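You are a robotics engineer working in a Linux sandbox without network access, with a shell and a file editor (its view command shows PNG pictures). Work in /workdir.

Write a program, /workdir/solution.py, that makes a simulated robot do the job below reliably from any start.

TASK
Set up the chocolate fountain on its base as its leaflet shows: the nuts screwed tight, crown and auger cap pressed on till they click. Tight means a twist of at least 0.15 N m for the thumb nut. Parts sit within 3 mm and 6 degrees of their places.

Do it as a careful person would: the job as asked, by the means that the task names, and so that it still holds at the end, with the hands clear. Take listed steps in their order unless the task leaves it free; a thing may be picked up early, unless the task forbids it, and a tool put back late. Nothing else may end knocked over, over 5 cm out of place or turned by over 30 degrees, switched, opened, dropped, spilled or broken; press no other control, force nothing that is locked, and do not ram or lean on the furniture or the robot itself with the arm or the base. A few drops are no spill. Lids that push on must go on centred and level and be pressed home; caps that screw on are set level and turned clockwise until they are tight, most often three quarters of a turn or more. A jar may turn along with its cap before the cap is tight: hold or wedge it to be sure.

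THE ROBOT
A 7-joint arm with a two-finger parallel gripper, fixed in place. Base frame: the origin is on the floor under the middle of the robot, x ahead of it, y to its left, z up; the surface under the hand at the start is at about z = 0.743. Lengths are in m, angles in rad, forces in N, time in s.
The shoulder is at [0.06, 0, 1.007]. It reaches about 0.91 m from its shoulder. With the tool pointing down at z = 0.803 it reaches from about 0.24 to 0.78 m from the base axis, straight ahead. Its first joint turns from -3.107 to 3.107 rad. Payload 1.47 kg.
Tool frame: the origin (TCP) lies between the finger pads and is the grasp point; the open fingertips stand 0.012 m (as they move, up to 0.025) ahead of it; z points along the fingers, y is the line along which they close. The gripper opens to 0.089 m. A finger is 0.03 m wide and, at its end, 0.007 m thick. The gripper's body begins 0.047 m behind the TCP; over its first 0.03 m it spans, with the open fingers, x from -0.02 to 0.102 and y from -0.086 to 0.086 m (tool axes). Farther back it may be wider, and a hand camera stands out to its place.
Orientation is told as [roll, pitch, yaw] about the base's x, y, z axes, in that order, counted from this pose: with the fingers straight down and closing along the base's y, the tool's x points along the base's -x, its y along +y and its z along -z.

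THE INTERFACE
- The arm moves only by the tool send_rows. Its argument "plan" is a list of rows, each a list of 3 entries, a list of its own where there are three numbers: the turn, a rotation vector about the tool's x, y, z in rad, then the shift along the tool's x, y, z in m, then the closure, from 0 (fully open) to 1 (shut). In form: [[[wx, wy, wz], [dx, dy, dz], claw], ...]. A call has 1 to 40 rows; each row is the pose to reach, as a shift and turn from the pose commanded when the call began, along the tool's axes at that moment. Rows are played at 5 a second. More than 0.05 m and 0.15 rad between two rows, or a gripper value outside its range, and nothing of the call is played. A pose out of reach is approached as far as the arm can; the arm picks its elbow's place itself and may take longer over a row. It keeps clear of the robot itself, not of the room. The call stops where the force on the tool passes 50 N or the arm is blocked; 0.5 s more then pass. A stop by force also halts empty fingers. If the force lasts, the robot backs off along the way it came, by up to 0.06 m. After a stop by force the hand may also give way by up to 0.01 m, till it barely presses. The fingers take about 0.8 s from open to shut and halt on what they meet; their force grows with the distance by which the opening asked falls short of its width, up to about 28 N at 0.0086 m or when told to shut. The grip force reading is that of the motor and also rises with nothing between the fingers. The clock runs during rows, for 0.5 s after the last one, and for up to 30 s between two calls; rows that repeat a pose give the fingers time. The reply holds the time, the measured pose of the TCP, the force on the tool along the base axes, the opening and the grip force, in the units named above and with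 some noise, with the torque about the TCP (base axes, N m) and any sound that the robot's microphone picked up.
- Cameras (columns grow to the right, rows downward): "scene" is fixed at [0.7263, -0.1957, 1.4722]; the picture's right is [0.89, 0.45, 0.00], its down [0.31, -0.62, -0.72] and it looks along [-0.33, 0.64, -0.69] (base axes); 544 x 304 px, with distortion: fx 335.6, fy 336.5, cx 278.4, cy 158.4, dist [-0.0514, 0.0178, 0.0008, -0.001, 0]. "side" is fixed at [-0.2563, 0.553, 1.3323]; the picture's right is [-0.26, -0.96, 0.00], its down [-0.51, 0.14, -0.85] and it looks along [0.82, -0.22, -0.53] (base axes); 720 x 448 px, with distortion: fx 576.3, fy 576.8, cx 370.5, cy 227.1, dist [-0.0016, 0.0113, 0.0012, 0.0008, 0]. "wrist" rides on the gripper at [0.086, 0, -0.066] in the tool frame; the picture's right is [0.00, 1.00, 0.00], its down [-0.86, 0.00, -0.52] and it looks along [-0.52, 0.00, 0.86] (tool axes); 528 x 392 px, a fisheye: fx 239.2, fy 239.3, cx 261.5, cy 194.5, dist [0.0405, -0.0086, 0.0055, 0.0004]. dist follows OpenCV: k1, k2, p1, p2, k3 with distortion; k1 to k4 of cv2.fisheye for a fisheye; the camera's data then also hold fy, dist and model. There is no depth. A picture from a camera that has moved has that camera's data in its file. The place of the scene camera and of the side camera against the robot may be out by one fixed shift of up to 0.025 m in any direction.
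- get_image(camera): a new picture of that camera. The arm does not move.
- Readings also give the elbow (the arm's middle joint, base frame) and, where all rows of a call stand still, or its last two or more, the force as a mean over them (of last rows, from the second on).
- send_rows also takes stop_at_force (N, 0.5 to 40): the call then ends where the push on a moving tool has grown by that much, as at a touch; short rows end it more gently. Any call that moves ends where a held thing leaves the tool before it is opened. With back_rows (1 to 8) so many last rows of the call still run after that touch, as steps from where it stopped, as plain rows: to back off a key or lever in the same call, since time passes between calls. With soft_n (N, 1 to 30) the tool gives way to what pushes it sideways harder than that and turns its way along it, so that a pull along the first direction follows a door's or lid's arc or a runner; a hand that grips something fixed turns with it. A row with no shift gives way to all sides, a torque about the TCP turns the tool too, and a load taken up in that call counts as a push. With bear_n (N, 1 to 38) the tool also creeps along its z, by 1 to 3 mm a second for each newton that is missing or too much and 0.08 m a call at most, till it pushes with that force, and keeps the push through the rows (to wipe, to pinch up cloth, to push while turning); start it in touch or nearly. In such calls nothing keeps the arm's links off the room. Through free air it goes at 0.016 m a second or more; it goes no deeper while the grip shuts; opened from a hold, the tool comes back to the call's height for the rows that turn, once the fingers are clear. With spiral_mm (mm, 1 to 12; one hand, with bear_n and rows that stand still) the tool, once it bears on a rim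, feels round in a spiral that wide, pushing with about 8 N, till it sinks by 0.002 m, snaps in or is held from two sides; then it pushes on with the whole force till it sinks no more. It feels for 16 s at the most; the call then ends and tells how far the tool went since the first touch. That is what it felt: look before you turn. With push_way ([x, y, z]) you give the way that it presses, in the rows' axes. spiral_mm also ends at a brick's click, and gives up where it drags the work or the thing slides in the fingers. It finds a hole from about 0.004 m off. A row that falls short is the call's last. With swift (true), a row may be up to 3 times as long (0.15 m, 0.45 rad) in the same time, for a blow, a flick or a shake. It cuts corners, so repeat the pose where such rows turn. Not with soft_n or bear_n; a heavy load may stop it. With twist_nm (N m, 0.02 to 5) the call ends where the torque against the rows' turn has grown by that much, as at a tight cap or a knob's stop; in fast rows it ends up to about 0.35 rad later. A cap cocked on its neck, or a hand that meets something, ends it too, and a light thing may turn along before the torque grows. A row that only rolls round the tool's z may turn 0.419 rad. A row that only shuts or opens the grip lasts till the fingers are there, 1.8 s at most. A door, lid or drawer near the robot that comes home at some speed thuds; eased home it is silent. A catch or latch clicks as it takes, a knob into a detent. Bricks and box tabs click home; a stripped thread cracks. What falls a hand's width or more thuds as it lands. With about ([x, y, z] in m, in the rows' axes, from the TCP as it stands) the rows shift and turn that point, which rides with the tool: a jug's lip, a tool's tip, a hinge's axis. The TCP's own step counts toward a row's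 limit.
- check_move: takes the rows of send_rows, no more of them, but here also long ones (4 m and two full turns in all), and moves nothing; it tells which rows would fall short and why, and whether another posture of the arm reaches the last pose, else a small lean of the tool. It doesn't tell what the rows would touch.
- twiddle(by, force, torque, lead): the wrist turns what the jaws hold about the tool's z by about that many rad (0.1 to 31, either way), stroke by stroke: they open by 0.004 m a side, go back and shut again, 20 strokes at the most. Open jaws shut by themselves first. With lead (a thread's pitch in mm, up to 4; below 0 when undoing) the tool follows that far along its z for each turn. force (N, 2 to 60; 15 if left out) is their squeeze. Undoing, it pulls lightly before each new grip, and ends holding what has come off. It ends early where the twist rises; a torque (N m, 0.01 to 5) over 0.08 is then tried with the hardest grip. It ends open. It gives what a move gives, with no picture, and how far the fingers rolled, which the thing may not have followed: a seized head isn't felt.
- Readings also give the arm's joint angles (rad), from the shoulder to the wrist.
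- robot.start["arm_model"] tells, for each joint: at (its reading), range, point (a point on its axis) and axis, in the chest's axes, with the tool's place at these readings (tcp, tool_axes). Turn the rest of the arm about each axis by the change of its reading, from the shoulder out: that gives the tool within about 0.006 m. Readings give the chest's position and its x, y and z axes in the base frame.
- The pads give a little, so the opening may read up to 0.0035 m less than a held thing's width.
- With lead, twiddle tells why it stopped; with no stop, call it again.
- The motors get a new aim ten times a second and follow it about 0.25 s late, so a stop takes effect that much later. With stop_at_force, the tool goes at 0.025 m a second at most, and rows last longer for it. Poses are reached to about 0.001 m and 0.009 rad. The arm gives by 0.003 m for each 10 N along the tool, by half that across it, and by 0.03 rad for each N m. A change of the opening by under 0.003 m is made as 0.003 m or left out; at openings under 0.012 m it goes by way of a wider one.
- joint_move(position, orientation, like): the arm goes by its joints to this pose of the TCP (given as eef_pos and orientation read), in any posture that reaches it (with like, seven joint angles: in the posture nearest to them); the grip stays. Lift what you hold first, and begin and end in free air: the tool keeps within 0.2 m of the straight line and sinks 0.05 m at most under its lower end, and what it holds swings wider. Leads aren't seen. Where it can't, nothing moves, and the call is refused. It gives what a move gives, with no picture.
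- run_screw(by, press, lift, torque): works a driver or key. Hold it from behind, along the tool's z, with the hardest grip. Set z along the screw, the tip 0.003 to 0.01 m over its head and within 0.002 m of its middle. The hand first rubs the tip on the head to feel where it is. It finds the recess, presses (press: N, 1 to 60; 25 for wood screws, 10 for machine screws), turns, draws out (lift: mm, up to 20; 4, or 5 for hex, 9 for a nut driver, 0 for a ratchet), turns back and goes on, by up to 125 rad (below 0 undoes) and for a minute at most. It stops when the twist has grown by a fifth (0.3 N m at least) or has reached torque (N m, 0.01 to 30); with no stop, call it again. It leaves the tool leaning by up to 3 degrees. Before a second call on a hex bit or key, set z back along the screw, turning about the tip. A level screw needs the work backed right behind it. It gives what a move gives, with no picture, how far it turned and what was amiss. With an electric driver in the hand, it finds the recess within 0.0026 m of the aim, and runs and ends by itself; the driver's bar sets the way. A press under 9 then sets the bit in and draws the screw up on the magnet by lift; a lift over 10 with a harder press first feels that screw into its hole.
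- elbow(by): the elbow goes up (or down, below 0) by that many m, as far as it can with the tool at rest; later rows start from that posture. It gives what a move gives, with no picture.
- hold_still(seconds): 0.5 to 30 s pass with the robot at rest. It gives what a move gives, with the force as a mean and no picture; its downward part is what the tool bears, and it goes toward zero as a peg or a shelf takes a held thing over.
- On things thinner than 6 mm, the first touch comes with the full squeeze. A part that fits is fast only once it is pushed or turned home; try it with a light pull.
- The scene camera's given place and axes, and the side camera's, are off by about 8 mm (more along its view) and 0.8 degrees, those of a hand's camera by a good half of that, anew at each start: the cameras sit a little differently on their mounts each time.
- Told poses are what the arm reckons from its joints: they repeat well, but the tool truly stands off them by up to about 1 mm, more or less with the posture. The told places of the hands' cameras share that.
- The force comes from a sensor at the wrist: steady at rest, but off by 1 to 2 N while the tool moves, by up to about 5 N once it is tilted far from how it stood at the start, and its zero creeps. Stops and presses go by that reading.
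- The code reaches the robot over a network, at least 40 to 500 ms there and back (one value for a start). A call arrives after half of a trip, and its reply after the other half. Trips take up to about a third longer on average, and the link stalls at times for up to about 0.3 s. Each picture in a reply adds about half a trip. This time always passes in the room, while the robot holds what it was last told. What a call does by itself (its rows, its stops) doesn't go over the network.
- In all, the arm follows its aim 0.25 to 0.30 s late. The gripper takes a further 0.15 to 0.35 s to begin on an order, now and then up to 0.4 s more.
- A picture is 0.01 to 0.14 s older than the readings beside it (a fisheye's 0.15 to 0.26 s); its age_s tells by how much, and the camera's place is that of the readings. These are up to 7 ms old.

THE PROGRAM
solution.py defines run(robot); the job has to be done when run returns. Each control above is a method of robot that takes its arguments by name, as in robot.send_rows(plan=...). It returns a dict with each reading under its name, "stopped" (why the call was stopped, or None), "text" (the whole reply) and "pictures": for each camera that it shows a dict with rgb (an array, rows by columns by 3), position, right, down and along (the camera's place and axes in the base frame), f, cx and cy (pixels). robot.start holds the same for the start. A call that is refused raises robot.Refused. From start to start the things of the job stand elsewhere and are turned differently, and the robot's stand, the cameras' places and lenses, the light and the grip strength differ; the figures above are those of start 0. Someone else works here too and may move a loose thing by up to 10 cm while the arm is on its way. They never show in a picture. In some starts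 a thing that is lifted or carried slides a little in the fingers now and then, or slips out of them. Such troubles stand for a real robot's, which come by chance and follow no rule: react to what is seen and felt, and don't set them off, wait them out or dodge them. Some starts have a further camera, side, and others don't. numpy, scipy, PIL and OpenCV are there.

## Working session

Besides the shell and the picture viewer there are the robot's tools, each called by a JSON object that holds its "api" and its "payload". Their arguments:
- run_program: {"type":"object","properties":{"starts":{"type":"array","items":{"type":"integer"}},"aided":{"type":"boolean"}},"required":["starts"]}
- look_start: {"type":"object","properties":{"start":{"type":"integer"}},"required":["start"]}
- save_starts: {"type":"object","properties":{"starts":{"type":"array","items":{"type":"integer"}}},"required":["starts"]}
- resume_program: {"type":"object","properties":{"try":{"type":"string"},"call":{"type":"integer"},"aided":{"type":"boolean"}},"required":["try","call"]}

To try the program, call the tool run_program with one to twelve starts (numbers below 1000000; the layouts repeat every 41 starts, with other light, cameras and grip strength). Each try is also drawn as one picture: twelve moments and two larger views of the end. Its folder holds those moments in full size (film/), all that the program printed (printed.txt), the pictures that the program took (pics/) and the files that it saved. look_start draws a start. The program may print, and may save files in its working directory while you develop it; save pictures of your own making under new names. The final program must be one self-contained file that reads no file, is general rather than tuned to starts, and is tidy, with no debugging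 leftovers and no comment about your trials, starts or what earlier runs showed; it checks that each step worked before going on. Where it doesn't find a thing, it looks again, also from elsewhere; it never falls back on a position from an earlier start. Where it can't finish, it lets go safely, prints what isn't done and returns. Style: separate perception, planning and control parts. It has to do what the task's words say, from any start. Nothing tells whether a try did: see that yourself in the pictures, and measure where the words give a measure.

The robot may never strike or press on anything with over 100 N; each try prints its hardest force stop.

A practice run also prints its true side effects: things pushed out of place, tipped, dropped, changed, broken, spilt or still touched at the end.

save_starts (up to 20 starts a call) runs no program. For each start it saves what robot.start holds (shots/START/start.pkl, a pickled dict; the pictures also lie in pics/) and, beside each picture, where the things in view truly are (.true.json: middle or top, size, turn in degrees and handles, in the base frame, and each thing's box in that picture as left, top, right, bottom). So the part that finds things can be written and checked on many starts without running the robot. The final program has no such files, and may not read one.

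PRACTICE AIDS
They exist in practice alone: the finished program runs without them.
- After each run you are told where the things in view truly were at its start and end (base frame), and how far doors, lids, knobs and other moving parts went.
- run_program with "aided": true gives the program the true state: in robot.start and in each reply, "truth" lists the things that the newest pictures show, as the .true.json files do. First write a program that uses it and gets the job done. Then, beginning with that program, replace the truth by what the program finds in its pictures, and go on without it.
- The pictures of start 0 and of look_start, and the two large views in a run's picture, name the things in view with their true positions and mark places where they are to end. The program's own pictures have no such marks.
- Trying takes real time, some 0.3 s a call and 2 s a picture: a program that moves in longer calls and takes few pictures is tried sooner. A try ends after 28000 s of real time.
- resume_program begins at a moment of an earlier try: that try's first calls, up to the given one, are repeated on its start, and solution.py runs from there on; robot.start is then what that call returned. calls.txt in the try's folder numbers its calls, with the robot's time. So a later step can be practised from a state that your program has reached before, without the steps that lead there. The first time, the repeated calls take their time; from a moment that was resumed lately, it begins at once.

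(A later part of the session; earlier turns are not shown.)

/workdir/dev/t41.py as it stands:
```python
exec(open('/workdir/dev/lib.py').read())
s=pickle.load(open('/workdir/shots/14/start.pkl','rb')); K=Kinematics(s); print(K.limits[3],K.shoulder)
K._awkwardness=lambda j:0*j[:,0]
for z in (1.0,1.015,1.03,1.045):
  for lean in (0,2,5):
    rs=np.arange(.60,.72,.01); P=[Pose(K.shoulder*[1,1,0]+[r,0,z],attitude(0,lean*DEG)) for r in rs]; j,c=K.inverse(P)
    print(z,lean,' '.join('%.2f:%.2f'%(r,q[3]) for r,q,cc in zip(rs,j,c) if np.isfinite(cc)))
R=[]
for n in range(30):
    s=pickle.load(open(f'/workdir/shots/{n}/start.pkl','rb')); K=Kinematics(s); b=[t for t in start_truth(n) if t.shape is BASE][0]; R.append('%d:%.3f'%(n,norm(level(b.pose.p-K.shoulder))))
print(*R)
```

```bash
cd /workdir; python dev/t40.py "auger cap" 2>&1 | head -40; cat dev/lib.py; cat dev/ed.py; cat dev/build.sh; cat dev/L dev/T dev/V
```

```text
026_start0 h40/5 click F 16 lat 4.4 dz 0.0 -0.1 -0.1 -0.1 -0.3 -0.2 -0.9 -0.9 -0.9 -0.9 -1.1 end -1.1 [([0.973, 1.001], 0, [0.0, 0.0])]
026_start1 h40/5 click F 38 lat 5.0 dz 0.0 0.0 -0.9 -0.9 -0.7 -0.7 -0.7 -0.7 end -1.2 [([0.973, 1.001], 0, [0.0, 0.0])]
026_start2 h-10/0 click F 26 lat 1.9 dz 0.0 -0.1 -0.1 -0.2 -0.3 -0.3 -0.5 -1.4 end -1.4 [([0.973, 1.001], 0, [1.0, 0.0])]
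026_start3 h230/0 click F 16 lat 2.1 dz 0.0 -0.4 -0.5 -0.5 -0.6 -0.6 -0.7 -1.7 end -1.7 [([0.973, 1.001], 0, [-1.0, 1.0])]
026_start4 h130/0 click F 24 lat 2.4 dz 0.0 -0.1 0.2 0.1 0.1 0.0 0.0 -0.1 -0.1 -0.4 -1.6 end -1.6 [([0.973, 1.001], 0, [-1.0, 0.0])]
026_start5 h50/0 click F 20 lat 2.1 dz 0.0 0.0 0.0 0.0 -0.1 -0.1 -0.1 -0.2 -0.2 -0.3 -0.2 -1.1 end -1.1 [([0.973, 1.001], 0, [0.0, 0.0])]
026_start7 h-80/0 click F 16 lat 3.0 dz 0.0 -0.5 -0.6 -0.6 -0.7 -0.7 -0.8 -1.6 end -1.6 [([0.973, 1.001], 0, [0.0, 1.0])]
026_start8 h130/0 click F 16 lat 2.1 dz 0.0 -0.5 -0.5 -0.6 -0.7 -1.5 end -1.5 [([0.973, 1.001], 0, [0.0, 0.0])]
027_start10 h30/10 click F 32 lat 2.6 dz 0.0 -0.1 -0.3 -0.8 -0.8 -0.8 -0.9 -1.3 end -1.3 [([0.973, 1.001], 0, [1.0, 0.0])]
027_start11 h30/5 NONE  F 1 lat 0.5 dz 0.0 end 0.0 [([0.973, 1.001], 0, [1.0, 0.0])]
027_start11 h30/5 click F 22 lat 2.5 dz 0.0 -0.1 -0.2 -0.9 -0.9 -0.9 -1.2 end -1.4 [([0.973, 1.001], 0, [1.0, 0.0])]
027_start13 h50/0 click F 20 lat 3.0 dz 0.0 0.0 0.0 -0.1 -0.1 -0.1 -0.2 -0.2 -0.3 -0.3 -0.4 -1.2 end -1.2 [([0.973, 1.001], 0, [0.0, 0.0])]
027_start16 h30/10 click F 26 lat 3.5 dz 0.0 0.0 -0.2 -0.5 -0.7 -0.7 -0.8 -0.8 -0.8 end -1.4 [([0.973, 1.001], 0, [0.0, 0.0])]
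027_start20 h120/0 click F 26 lat 2.4 dz 0.0 -0.1 -0.1 -0.2 -0.4 -0.4 -0.5 -0.5 -0.5 -0.6 -0.6 -0.7 -1.4 end -1.4 [([0.973, 1.001], 0, [-1.0, 0.0])]
027_start21 h110/0 click F 17 lat 3.7 dz 0.0 0.0 0.0 0.0 -0.1 -0.1 -0.2 -0.2 -1.3 end -1.3 [([0.973, 1.001], 0, [0.0, 0.0])]
027_start24 h40/5 click F 12 lat 2.9 dz 0.0 -0.2 -0.2 -0.4 -0.8 -0.9 -0.9 -1.2 end -1.2 [([0.973, 1.001], 0, [0.0, 0.0])]
027_start7 h-80/0 NONE  F 6 lat 1.8 dz 0.0 -0.1 end -0.1 [([0.973, 1.001], 0, [-1.0, 0.0])]
027_start7 h-80/0 click F 5 lat 1.3 dz 0.0 -0.4 -1.6 end -1.6 [([0.973, 1.001], 0, [-2.0, 0.0])]
027_start9 h0/0 click F 14 lat 3.5 dz 0.0 -0.1 -0.1 -0.2 -0.2 -0.3 -1.1 end -1.1 [([0.973, 1.001], 0, [0.0, 1.0])]
import pickle,glob,time,json,sys,os
_src=''.join(open(f).read() for f in sorted(glob.glob('/workdir/dev/src/*.py')))
open('/workdir/tmp/all.py','w').write(_src)
exec(compile(_src,'/workdir/tmp/all.py','exec'))
np.set_printoptions(suppress=True,linewidth=220,precision=2)
SHAPES={'fountain base':BASE,'shaft seal':SEAL,'fountain auger':AUGER,'fountain tower':TOWER,'crumb screen':SCREEN,'thumb nut':NUT,'fountain crown':CROWN,'auger cap':CAP,**{t.name:t for t in TIERS}}
def true_thing(t):
    s=SHAPES.get(t['name'])
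    if s is None: return None
    c=np.array(t['centre']); y=t['yaw']*DEG; z=t['foot_top_z'][0] if t['tilt']<2 else c[2]-s.top/2
    if s is BASE: z+=0.072
    if s in(BASE,TOWER): y+=np.pi/2
    if s is TOWER: c=c-0.0113*direction(y)
    th=Thing(s,upright([c[0],c[1],z],y)); th.tilt=t['tilt']; return th
def start_truth(n):
    T={}
    for f in glob.glob(f'/workdir/shots/{n}/pics/*.true.json'):
        for t in json.load(open(f))['things']: T[(t['name'],tuple(t['centre']))]=t
    return [x for x in map(true_thing,T.values()) if x]
def load(run,mount=CAMERA_MOUNT):
    V=[]
    for e in pickle.load(open(f'/workdir/runs/{run}/log.pkl','rb')):
        if 'wrist' in e[1]['pictures']:
            v=View(e[1]['pictures']['wrist'],Pose(e[2],e[3]),e[4] if len(e)>4 else FULL_OPENING,mount); v.tag=e[0]; v.rep=e[1]; V.append(v)
    return V
def mount_of(x): return nudged(CAMERA_MOUNT,np.array(x)*1e-3)
def mount_x(m): d=CAMERA_MOUNT.inverse()@m; return np.r_[d.p,rotation_vector(d.R)]*1e3
def overlay(v,things,others=(),scale=4,half=None,size=None,plain=False,text=''):
    P=np.concatenate([t.edges(v.camera.p)[0] for t in things]); seen=v.sees(P,list(things)+list(others)); uv=v.pixels(P)
    lo,hi=uv.min(0),uv.max(0); c=(lo+hi)/2; half=half or (hi-lo).max()/2+6
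    if size: scale=size/(2*half)
    n=int(round(2*half*scale)); M=np.array([[scale,0,-(c[0]-half)*scale],[0,scale,-(c[1]-half)*scale]])
    im=cv2.warpAffine(v.rgb[...,::-1],M,(n,n),flags=cv2.INTER_CUBIC)
    if not plain:
        for u in uv[seen]: cv2.circle(im,tuple(int(a) for a in (M@[*u,1])*16),13,(0,255,0),-1,cv2.LINE_AA,4)
    cv2.putText(im,text,(3,14),0,.45,(0,255,255)); return im
def sheet(ims,cols,name='a'):
    ims=list(ims); ims+=[ims[0]*0]*(-len(ims)%cols)
    cv2.imwrite(f'/workdir/tmp/{name}.png',np.vstack([np.hstack(ims[i:i+cols]) for i in range(0,len(ims),cols)]))
ALL={s.name:s for s in [BASE,SEAL,AUGER,TOWER,NUT,SCREEN,CROWN,CAP]+TIERS}
def lv(run,k):
    d=pickle.load(open(glob.glob(f'/workdir/runs/{run}*/v{k:03d}.pkl')[0] if '_' not in run else f'/workdir/runs/{run}/v{k:03d}.pkl','rb'))
    data=dict(rgb=d['rgb'],f=d['focus'][0],fy=d['focus'][1],cx=d['centre'][0],cy=d['centre'][1],model='fisheye',dist=d['bend'],position=[0,0,0],right=[1,0,0],down=[0,1,0],along=[0,0,1])
    v=View(data,Pose(*d['tool']),d['width'],Pose(*d['mount'])); v.d=d; v.k=k; v.things=[]
    for name,p,R,role in d['things']: t=Thing(ALL[name],Pose(p,R)); t.role=role; v.things.append(t)
    v.built=[t for t in v.things if t.role=='built']; v.held=([t for t in v.things if t.role=='held'] or [None])[0]; v.loose=[t for t in v.things if t.role=='loose']
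    v.truth=d['truth'] or []; v.mat=Pose(*d['mat']); return v
def nviews(run): return len(glob.glob(f'/workdir/runs/{run}/v*.pkl'))
def full(v,things=None,scale=1.0,plain=False):
    things=v.things if things is None else things
    im=cv2.resize(v.rgb[...,::-1],None,fx=scale,fy=scale,interpolation=cv2.INTER_CUBIC)
    if things and not plain:
        P=np.concatenate([t.edges(v.camera.p)[0] for t in things]); uv=v.pixels(P[v.sees(P,v.things)])
        for u in uv: cv2.circle(im,tuple(int(a) for a in ((u+.5)*scale-.5)*16),10,(0,255,0),-1,cv2.LINE_AA,4)
    cv2.putText(im,f"v{v.k} c{v.d['call']}",(3,14),0,.45,(0,255,255)); return im
def planner_of(v,n):
    s=pickle.load(open(f'/workdir/shots/{n%41}/start.pkl','rb')); K=Kinematics(s); sc=Scene(); sc.mat=v.mat; sc.unknown=0; sc.built=v.built; sc.loose=v.loose; sc.mat_colour=v.d['mat_colour']; return K,sc,Planner(K,sc)
def sub(p,a,b):
    p='/workdir/dev/src/'+p; s=open(p).read(); assert s.count(a)==1,(p,a,s.count(a)); open(p,'w').write(s.replace(a,b))
def between(p,a,b,new):
    p='/workdir/dev/src/'+p; s=open(p).read(); i=s.index(a); j=s.index(b,i) if b else len(s); open(p,'w').write(s[:i]+new+s[j:])
#!/bin/bash
# build.sh [final]
cd /workdir; cat dev/src/*.py > solution.py; [ "$1" = final ] || cat dev/tail.py >> solution.py; python3 -m py_compile solution.py && wc -l solution.py
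#!/bin/bash
# L run [from to] : log without robot calls ; with from/to: all lines of those call numbers
f=$(ls -d /workdir/runs/$1* | head -1)/log.txt
if [ -z "$2" ]; then grep -vE '^ *[0-9]+ +[0-9.]+ +(\. |view|[<>] travel|< (bring|release|pick))' $f | cut -c1-${W:-200} | sed 's/  */ /g'
else awk -v a=$2 -v b=${3:-99999} '$1>=a && $1<=b' $f | cut -c1-${W:-200} | sed 's/  */ /g'; fi
#!/bin/bash
# T run n start... : n lines before each trouble
r=$1; n=$2; shift; shift
for s in "$@"; do echo "== $s"; grep -vE '^ *[0-9]+ +[0-9.]+ +(\. |view|[<>] (travel|recover|lower_to|lift_clear|refind)|< (bring|release|pick)|> (survey|sits|fit_next))' /workdir/runs/${r}_start$s/log.txt | sed 's/  */ /g; s/ cpu[0-9]*//; s/<[a-z ]*\[[^>]*> -> //; s/ [0-9.]* \([=<>T]\)/ \1/' | grep -B$n TROUBLE | grep -v '^--' | cut -c1-${W:-130}; done 2>&1 | head -${H:-90}
#!/usr/bin/env python3
# V run cols scale [plain] [crop=x0,y0,x1,y1] k...   -> tmp/a.png
exec(open('/workdir/dev/lib.py').read())
a=sys.argv[1:]; run,cols,sc=a[0],int(a[1]),float(a[2]); a=a[3:]; plain='plain' in a; a=[x for x in a if x!='plain']; crop=None
if a[0].startswith('crop='): crop=[int(int(x)*sc) for x in a.pop(0)[5:].split(',')]
ims=[]
for k in a:
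    r,k=k.split(':') if ':' in k else (run,k)
    v=lv(r,int(k)); im=full(v,scale=sc,plain=plain)
    if crop: im=im[crop[1]:crop[3],crop[0]:crop[2]].copy(); cv2.putText(im,f"v{v.k} c{v.d['call']}",(3,14),0,.45,(0,255,255))
    ims.append(im)
sheet(ims,cols)
```

```bash
cd /workdir; grep -n "left the fingers" runs/027_start12/log.txt | head -3; W=210 dev/L 027_start12 | grep -n -B12 -A14 -m1 "left the fingers" | cut -c1-200; python dev/t41.py | head -16
```

```text
940: 578 1335.8     TROUBLE travel the large tier left the fingers
208- 562 1300.3 = fit_fountain <base [605.2 400.8 815.8] t0.0 y36.5 s0.58> -> <base [604.8 400.8 816. ] t0.0 y36.5 s0.58> 0.3129
209- 562 1300.3 = fit_seated <largest tier [605.7 400.8 852.4] t0.2 s0.52> -> <largest tier [605.4 400.3 851.9] t0.4 s0.78> 0.7846
210- 562 1300.3 < sits True cpu0
211- 562 1300.3 < fit_next DONE 8 cpu5
212- 562 1300.3 > fit_next
213- 562 1300.3 > pick <large tier [607.6 73.6 743.3] t0.3 s0.63> seat[604.8 400.8 881.5]
214- 562 1300.3 > untangle
215- 564 1308.5 < untangle cpu0
216- 568 1317.0 = refit <large tier [607.6 73.6 743.3] t0.3 s0.63> -> <large tier [607.9 73.8 742.6] t0.0 s0.56> True
217- 571 1320.5 = refit <large tier [607.9 73.8 742.6] t0.0 s0.56> -> <large tier [608.5 73.9 742.3] t1.1 s0.63> True
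218- 577 1330.0 = fit_held <large tier [608.6 74. 781.5] t1.2 s0.63> -> <large tier [608.5 74.1 781.9] t1.2 s0.48> 0.4755
219- 577 1330.0 > bring seat[604.8 400.8 881.5]
220: 578 1335.8 TROUBLE travel the large tier left the fingers
221- 578 1335.8 > recover
222- 578 1335.8 > lift_clear
223- 579 1336.9 < lift_clear cpu0
224- 581 1338.0 > refind_fountain
225- 587 1349.3 = fit_fountain <base [604.8 400.8 816. ] t0.0 y36.5 s0.58> -> <base [605.2 400.2 815.8] t0.0 y36.5 s0.58> 0.5100
226- 587 1349.3 = fit_fountain <base [604.6 399.3 816. ] t0.0 y36.5 s0.58> -> <base [605.2 400.2 815.8] t0.0 y36.5 s0.58> 0.5100
227- 587 1349.3 < refind_fountain cpu3
228- 587 1349.3 > put_down
229- 589 1361.2 > release 0.0400
230- 591 1364.4 < put_down cpu0
231- 591 1364.4 < recover cpu3
232- 591 1364.4 > fit_next
233- 591 1364.4 > survey [large tier small tier smallest tier crown auger cap]
234- 606 1388.6 = fit_fountain <base [605.2 400.2 815.8] t0.0 y36.5 s0.58> -> <base [605.8 400. 815.3] t0.0 y36.5 s0.58> 0.4474
[-0.05  3.16] [0.06 0.   1.01]
1.0 0 0.60:1.36 0.61:1.30 0.62:1.23 0.63:1.15 0.64:1.07 0.65:0.98 0.66:0.87 0.67:0.72
1.0 2 0.60:1.42 0.61:1.36 0.62:1.29 0.63:1.23 0.64:1.15 0.65:1.07 0.66:0.98 0.67:0.86 0.68:0.71
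1.0 5 0.60:1.50 0.61:1.44 0.62:1.39 0.63:1.32 0.64:1.26 0.65:1.19 0.66:1.11 0.67:1.02 0.68:0.92 0.69:0.79 0.70:0.59
1.015 0 0.60:1.31 0.61:1.25 0.62:1.18 0.63:1.10 0.64:1.01 0.65:0.91 0.66:0.78 0.67:0.58
1.015 2 0.60:1.38 0.61:1.31 0.62:1.25 0.63:1.18 0.64:1.10 0.65:1.01 0.66:0.91 0.67:0.78 0.68:0.57
1.015 5 0.60:1.46 0.61:1.40 0.62:1.34 0.63:1.28 0.64:1.21 0.65:1.14 0.66:1.05 0.67:0.96 0.68:0.84 0.69:0.69
1.03 0 0.60:1.27 0.61:1.20 0.62:1.12 0.63:1.04 0.64:0.94 0.65:0.83 0.66:0.66
1.03 2 0.60:1.33 0.61:1.27 0.62:1.20 0.63:1.12 0.64:1.04 0.65:0.94 0.66:0.82 0.67:0.66
1.03 5 0.60:1.42 0.61:1.36 0.62:1.30 0.63:1.23 0.64:1.16 0.65:1.08 0.66:0.99 0.67:0.89 0.68:0.75 0.69:0.49
1.045 0 0.60:1.21 0.61:1.14 0.62:1.06 0.63:0.97 0.64:0.86 0.65:0.72
1.045 2 0.60:1.28 0.61:1.21 0.62:1.14 0.63:1.06 0.64:0.97 0.65:0.86 0.66:0.72
1.045 5 0.60:1.37 0.61:1.31 0.62:1.25 0.63:1.18 0.64:1.10 0.65:1.02 0.66:0.92 0.67:0.79 0.68:0.61
0:0.655 1:0.675 2:0.617 3:0.536 4:0.502 5:0.611 6:0.661 7:0.501 8:0.515 9:0.532 10:0.684 11:0.692 12:0.668 13:0.562 14:0.658 15:0.624 16:0.682 17:0.668 18:0.576 19:0.613 20:0.501 21:0.551 22:0.580 23:0.661 24:0.667 25:0.618 26:0.569 27:0.567 28:0.502 29:0.668
```

```bash
cd /workdir; W=260 dev/L 027_start12 572 592 | head -50; cat dev/t32.py
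```

```text
 572 1322.7 . send 5 [611.1 83.6 811.9] F [-0.4 0.4 -0.2] T0.03 h68.8 w 64.4 g 0 q [ 0.5 1.1 -0.1 1. -0.6 1.8 2.4] e1.11
 572 1322.7 < travel cpu0
 573 1324.7 . send 7 {'stop_at_force': 4.0} [611. 84. 787.5] F [-0.3 0.5 -0.2] T0.02 h68.8 w 64.4 g 0 q [ 0.5 1.1 -0.1 1. -0.6 1.7 2.5] e1.09
 574 1326.8 . send 1 [611.1 84.1 787.6] F [-1.4 0.1 3.1] T0.08 h68.6 w 49.9 g 28 q [ 0.5 1.1 -0.1 1. -0.6 1.7 2.5] e1.09
 575 1328.9 . send 7 [611.3 84.1 826.9] F [-0.3 0.5 -1. ] T0.03 h68.7 w 49.9 g 27 q [ 0.5 1. -0.1 1. -0.6 1.8 2.4] e1.11
 576 1330.0 . hold 0 [611.4 84.1 826.8] F [-0.3 0.5 -1. ] T0.03 h68.7 w 49.9 g 28 q [ 0.5 1. -0.1 1. -0.6 1.8 2.4] e1.11
 577 1330.0 view 66
 577 1330.0 = fit_held <large tier [608.6 74. 781.5] t1.2 s0.63> -> <large tier [608.5 74.1 781.9] t1.2 s0.48> 0.4755
 577 1330.0 < pick cpu1
 577 1330.0 > bring seat[604.8 400.8 881.5]
 577 1330.0 > travel P[ 607.8 390.3 1040.8]h106/55
 578 1335.8 . send 40 [ 553.1 167.3 1169.5] F [0.2 0.9 0.1] T-0.13 h155.9 w 6.2 g 2 q [ 0.5 -0.2 0. 2. -0.8 1. 1.3] e1.30 heard: thud stopped in row 16: the held thing left the tool; the commanded pose is now the measured on
 578 1335.8 TROUBLE travel the large tier left the fingers
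 578 1335.8 > recover
 578 1335.8 > lift_clear
 579 1336.9 . send 2 [ 553. 167. 1179.6] F [ 0. 0.7 -0.1] T-0.12 h155.7 w 0.0 g 21 q [ 0.5 -0.2 0. 1.9 -0.7 1. 1.2] e1.30
 579 1336.9 < lift_clear cpu0
 580 1338.0 . hold 0 [ 553.1 166.9 1179.5] F [ 0. 0.7 -0.2] T-0.12 h155.7 w 0.0 g 21 q [ 0.5 -0.2 0. 1.9 -0.7 1. 1.2] e1.30
 581 1338.0 view 67
 581 1338.0 > refind_fountain
 581 1338.0 > travel P[ 461.8 422.6 1014.8]h-9/41 None
 582 1341.6 . send 13 [ 461.7 422.4 1014.8] F [-0.2 0.6 0.2] T-0.10 h171.2 w 0.0 g 20 q [ 0.8 0.2 0.3 1.9 -0.9 1. 1.6] e1.29
 582 1341.6 < travel cpu0
 583 1342.7 . hold 0 [ 461.8 422.4 1014.7] F [-0.2 0.7 0.3] T-0.11 h171.2 w 0.0 g 21 q [ 0.8 0.2 0.3 1.9 -0.9 1. 1.6] e1.29
 584 1342.7 view 68
 584 1342.7 > travel P[ 583. 257.8 1014.8]h81/41 None
 585 1348.2 . send 22 [ 583.4 257.3 1014.7] F [-0.6 1. 0.2] T-0.10 h-98.4 w 0.0 g 22 q [ 0.3 0.2 -0.1 1.9 0.8 1. -1.6] e1.29
 585 1348.2 < travel cpu0
 586 1349.3 . hold 0 [ 583.4 257.3 1014.8] F [-0.5 0.9 0.2] T-0.09 h-98.4 w 0.0 g 21 q [ 0.3 0.2 -0.1 1.9 0.8 1. -1.6] e1.29
 587 1349.3 view 69
 587 1349.3 = fit_fountain <base [604.8 400.8 816. ] t0.0 y36.5 s0.58> -> <base [605.2 400.2 815.8] t0.0 y36.5 s0.58> 0.5100
 587 1349.3 = fit_fountain <base [604.6 399.3 816. ] t0.0 y36.5 s0.58> -> <base [605.2 400.2 815.8] t0.0 y36.5 s0.58> 0.5100
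 587 1349.3 < refind_fountain cpu3
 587 1349.3 > put_down
 587 1349.3 > travel P[308.1 412. 807.9]h180/55
 588 1356.5 . send 19 [307.8 412.2 808. ] F [-0.6 0.7 -0.1] T0.09 h0.2 w 0.0 g 21 q [ 0.6 0.8 0.2 1.5 0.5 1.6 -2.5] e1.17
 588 1356.5 < travel cpu0
 589 1361.2 . send 20 {'stop_at_force': 4.0} [307.9 412.1 773.3] F [-0.7 0.7 -0.2] T0.07 h0.2 w 0.0 g 21 q [ 0.6 0.9 0.2 1.5 0.5 1.5 -2.6] e1.15
 589 1361.2 > release 0.0400
 590 1362.9 . send 1 [307.9 412.1 773.4] F [-0.7 0.7 -0.2] T0.07 h0.2 w 60.5 g 0 q [ 0.6 0.9 0.2 1.5 0.5 1.5 -2.6] e1.15
 591 1364.4 . send 4 [308. 412. 813.4] F [-0.7 0.8 -0.4] T0.09 h0.2 w 60.5 g 0 q [ 0.6 0.8 0.2 1.5 0.5 1.6 -2.5] e1.17
 591 1364.4 < release <large tier [297.1 412.2 728.4] t0.2 s0.48> cpu0
 591 1364.4 < put_down cpu0
 591 1364.4 < recover cpu3
 591 1364.4 > fit_next
 591 1364.4 > survey [large tier small tier smallest tier crown auger cap]
 591 1364.4 > travel P[341.5 317.1 960.9]h85/27 0.0888
 592 1369.1 . send 19 [342. 317.1 960.5] F [-0.4 0.9 -0.1] T-0.05 h-95.2 w 88.5 g 0 q [ 0.6 -0.4 0.1 2.5 0.6 0.7 -1.2] e1.30
 592 1369.1 < travel cpu0
exec(open('/workdir/dev/lib.py').read())
# routes of all carries in run 026
for s in map(int,sys.argv[1:]):
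    run=f'026_start{s}'; prev=None; out=[]
    for k in range(nviews(run)-1):
        v=lv(run,k)
        if v.held and not (prev and prev.held):
            v2=lv(run,k+1)
            if v2.held and norm(v2.tool.p-v.tool.p)>.02:
                K,sc,P=planner_of(v,s); th=v.held; ih=v.tool.inverse()@th.pose; t0=time.time()
                try:
                    poses=P.route(v.tool,K.inverse([v.tool])[0][0],v2.tool,v.width,th)
                    out.append('%s n%d t%.0f z%.0f %.1fs'%(th.shape.name[:7],len(poses),max((p@ih).tilt for p in poses)/DEG,max(p.p[2] for p in poses)*1e3,time.time()-t0))
                except Trouble as e: out.append(th.shape.name+' !!'+str(e))
        prev=v
    print(s,' | '.join(out))
```

```bash
cd /workdir; W=170 dev/L 027_start14 | tail -60 | grep -v "fit_fountain"; cat runs/027_start14/printed.txt | head -20
```

```text
1155 2451.2 = fit_seated <crown [551.6 439.1 963.4] t0.0 s0.65> -> <crown [552. 439.5 964.6] t0.3 s0.65> 0.6478
1155 2451.2 < sits True cpu0
1155 2451.2 < recover cpu3
1155 2451.2 > fit_next
1155 2451.2 > click_on <crown [552. 439.5 964.6] t0.3 s0.65> seat[551.6 439.1 963.5] 0.0160 0.0100
1157 2453.4 > press [0.5517, 0.4391, 0.9793] 0.0100 42 
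1185 2497.5 < press False cpu0
1187 2501.0 TROUBLE click_on the crown did not click
1187 2501.0 > recover
1189 2504.5 > refind_fountain
1197 2521.6 < refind_fountain cpu3
1197 2521.6 > sits <crown [551.7 439.1 963.3] t0.0 s0.65> seat[551.8 439.2 963.7]
1199 2526.2 = fit_seated <crown [551.7 439.1 963.3] t0.0 s0.65> -> <crown [551.7 439.2 964.7] t0.2 s0.64> 0.6425
1199 2526.2 < sits True cpu0
1199 2526.2 < recover cpu3
1199 2526.2 > fit_next
1199 2526.2 > click_on <crown [551.7 439.2 964.7] t0.2 s0.64> seat[551.4 438.8 963.5] 0.0160 0.0100
1201 2528.4 > press [0.5514, 0.4388, 0.9793] 0.0100 42 
1231 2575.6 < press False cpu0
1233 2579.2 TROUBLE click_on the crown did not click
1233 2579.2 > recover
1235 2582.7 > refind_fountain
1242 2597.4 < refind_fountain cpu3
1242 2597.4 > sits <crown [551.4 438.8 963.3] t0.0 s0.64> seat[551.9 439.4 963.6]
1244 2601.9 = fit_seated <crown [551.4 438.8 963.3] t0.0 s0.64> -> <crown [551.9 439.5 964.7] t0.3 s0.64> 0.6414
1244 2601.9 < sits True cpu0
1244 2601.9 < recover cpu3
1244 2601.9 > fit_next
1244 2601.9 > click_on <crown [551.9 439.5 964.7] t0.3 s0.64> seat[551.6 438.9 963.4] 0.0160 0.0100
1246 2604.1 > press [0.5516, 0.439, 0.9793] 0.0100 42 
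1275 2649.6 < press False cpu0
1277 2652.8 TROUBLE click_on the crown did not click
1277 2652.8 > recover
1279 2656.3 > refind_fountain
1288 2673.7 < refind_fountain cpu3
1288 2673.7 > sits <crown [551.6 439. 963.3] t0.0 s0.64> seat[551.7 439.1 963.5]
1290 2677.9 = fit_seated <crown [551.6 439. 963.3] t0.0 s0.64> -> <crown [552. 439.4 964.5] t0.3 s0.63> 0.6342
1290 2677.9 < sits True cpu0
1290 2677.9 < recover cpu3
1290 2677.9 > fit_next
1290 2677.9 > click_on <crown [552. 439.4 964.5] t0.3 s0.63> seat[551.7 439. 963.3] 0.0160 0.0100
1292 2680.1 > press [0.5517, 0.439, 0.9793] 0.0100 42 
1322 2727.1 < press False cpu0
1324 2730.4 TROUBLE click_on the crown did not click
1324 2730.4 > withdraw
1326 2733.8 < withdraw cpu0
Once more: the fingers did not close well on the shaft seal.
Once more: the shaft seal does not sit right.
Once more: the thumb nut does not go down.
Once more: the crown did not click.
Once more: the crown did not click.
Once more: the crown did not click.
Once more: the crown did not click.
Once more: the crown did not click.
Once more: the crown did not click.
Once more: the crown did not click.
Once more: the crown did not click.
Once more: the crown did not click.
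Once more: the crown did not click.
Stopped: the crown did not click. Not done: crown, auger cap.
time 2733.8 calls 1326 views 144
```

```bash
cd /workdir; W=420 dev/L 027_start28 | head -30; ls runs/027_start28 | head -50 | tr '\n' ' '
```

```text
 0 0.0 > fit_next
 0 0.0 > survey [shaft seal auger tower thumb nut thumb nut thumb nut crumb screen largest tier large tier small tier smallest tier crown auger cap]
 24 37.4 < survey [<base [ 549.2 -107. 815.3] t0.0 y-0.0 s0.65> <tower [586.7 138. 742.8] t0.2 y9.6 s0.65> <crumb screen [363.3 108.3 743.8] t0.5 s0.68> <largest tier [ 605.6 -302.6 742.8] t0.1 s0.83> <smallest tier [ 392.5 -166.8 743.3] t0.1 s0.82> <crown [345.6 -35.6 744.6] t0.1 s0.80> <small tier [ 456.3 -268.3 743. ] t0.2 s0.79> <large tier [ 352.4 -342.2 743.1] t0.3 s0.77> <auger [469.5 32.8 743.6]
 24 37.4 > pick <shaft seal [574.7 38.7 743. ] t2.4 s0.80> seat[ 549.2 -107. 815.3]
 27 65.9 = refit <shaft seal [574.7 38.7 743. ] t2.4 s0.80> -> <shaft seal [574.7 38.7 743. ] t2.4 s0.00> False
 27 65.9 TROUBLE pick the shaft seal is no longer where it was
 27 65.9 > recover
 29 69.0 < recover cpu0
 29 69.0 > fit_next
 29 69.0 > survey [shaft seal auger tower thumb nut thumb nut thumb nut crumb screen largest tier large tier small tier smallest tier crown auger cap]
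 47 94.6 = fit_fountain <base [ 549.2 -107. 815.3] t0.0 y-0.0 s0.65> -> <base [ 549.2 -107.1 815.4] t0.0 y-0.1 s0.65> 0.7228
 47 94.6 = fit_fountain <base [ 549.2 -107.1 815.3] t0.0 y-0.0 s0.65> -> <base [ 549.2 -107.1 815.4] t0.0 y-0.1 s0.65> 0.7227
 71 152.6 = fit_fountain <base [ 549.2 -107.1 815.4] t0.0 y-0.1 s0.65> -> <base [ 549.6 -107. 815.1] t0.0 y0.3 s0.65> 0.6591
 71 152.6 = fit_fountain <base [ 549.6 -107. 815.4] t0.0 y-0.1 s0.65> -> <base [ 549.6 -107. 815.1] t0.0 y0.2 s0.65> 0.6585
 71 152.6 < survey [<base [ 549.6 -107. 815.1] t0.0 y0.3 s0.65> <tower [539.9 106.2 743.5] t0.1 y9.1 s0.66> <crumb screen [363.9 108.5 743.2] t0.4 s0.70> <smallest tier [ 392.4 -166.9 743. ] t0.2 s0.83> <largest tier [ 605.9 -302.8 743.2] t0.2 s0.81> <crown [345.8 -35.8 743.9] t0.3 s0.77> <large tier [ 352.3 -342.3 742.8] t0.3 s0.77> <small tier [ 456.3 -268.7 743.4] t0.5 s0.76> <auger [469.6 32.9 743.4] 
 71 152.6 > fallen_onto seat[ 549.6 -107. 815.1]
 71 152.6 < fallen_onto cpu0
 71 152.6 > pick <shaft seal [575.7 39.1 742.3] t3.8 s0.78> seat[ 549.6 -107. 815.1]
 71 152.6 TROUBLE pick the hand cannot get at the shaft seal
 71 152.6 > recover
 73 185.3 < recover cpu0
 73 185.3 > fit_next
 73 185.3 > survey [shaft seal auger tower thumb nut thumb nut thumb nut crumb screen largest tier large tier small tier smallest tier crown auger cap]
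 92 211.8 = fit_fountain <base [ 549.6 -107. 815.1] t0.0 y0.3 s0.65> -> <base [ 549.3 -107. 815. ] t0.0 y-0.1 s0.65> 0.6943
 92 211.8 = fit_fountain <base [ 549.3 -107. 815.1] t0.0 y0.3 s0.65> -> <base [ 549.3 -107. 815. ] t0.0 y-0.1 s0.65> 0.6944
 92 211.8 < survey [<base [ 549.3 -107. 815. ] t0.0 y-0.1 s0.65> <tower [539.5 106.3 742.7] t0.1 y9.0 s0.67> <crumb screen [363.3 108.4 743.6] t0.5 s0.71> <smallest tier [ 392.3 -166.8 743.7] t0.1 s0.81> <largest tier [ 605.8 -302.7 742.7] t0.2 s0.80> <crown [345.5 -35.6 744.2] t0.2 s0.80> <small tier [ 456.4 -268.5 743.1] t0.2 s0.78> <large tier [ 352.3 -342.2 743.2] t0.3 s0.78> <auger [469.4 32.8 743.5]
 92 211.8 > fallen_onto seat[ 549.3 -107. 815. ]
 92 211.8 < fallen_onto cpu0
 92 211.8 > pick <shaft seal [575.6 38.4 741.3] t4.7 s0.83> seat[ 549.3 -107. 815. ]
 92 211.8 TROUBLE pick the hand cannot get at the shaft seal
calls.txt film film.png log.txt pics printed.txt solution.py v000.pkl v001.pkl v002.pkl v003.pkl v004.pkl v005.pkl v006.pkl v007.pkl v008.pkl v009.pkl v010.pkl v011.pkl v012.pkl v013.pkl v014.pkl v015.pkl v016.pkl v017.pkl v018.pkl v019.pkl v020.pkl v021.pkl v022.pkl v023.pkl v024.pkl v025.pkl v026.pkl v027.pkl v028.pkl v029.pkl v030.pkl v031.pkl v032.pkl v033.pkl v034.pkl v035.pkl v036.pkl v037.pkl v038.pkl v039.pkl v040.pkl v041.pkl v042.pkl 
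```

```bash
cd /workdir; W=900 dev/L 027_start28 | grep "< survey" | head -2 | cut -c330-; dev/V 027_start28 3 0.9 4 6 11 7 13 19
```

```text
0.79> <large tier [ 352.4 -342.2 743.1] t0.3 s0.77> <auger [469.5 32.8 743.6] t0.0 y-86.7 s0.61> <shaft seal [574.7 38.7 743. ] t2.4 s0.80> <thumb nut [ 292.4 -166.6 743.9] t1.9 s0.80> <thumb nut [278.9 -45.3 743.5] t9.9 s0.79> <auger cap [418.1 -6.4 743.9] t2.1 s0.78> <thumb nut [421.7 -88. 743.9] t0.8 s0.69>] mount [-0.1 5.6 0.1 -3.6 -5.8 2.3] cpu24
s0.77> <small tier [ 456.3 -268.7 743.4] t0.5 s0.76> <auger [469.6 32.9 743.4] t0.0 y-86.8 s0.60> <shaft seal [575.7 39.1 742.3] t3.8 s0.78> <thumb nut [ 292.8 -166.6 743.4] t1.5 s0.76> <auger cap [417.7 -7.3 743.6] t1.6 s0.75> <thumb nut [279.2 -45.6 742.6] t10.4 s0.74> <thumb nut [421.9 -88.2 742.9] t0.9 s0.67>] mount [-0.1 5.6 0.1 -3.6 -5.8 2.3] cpu56
```

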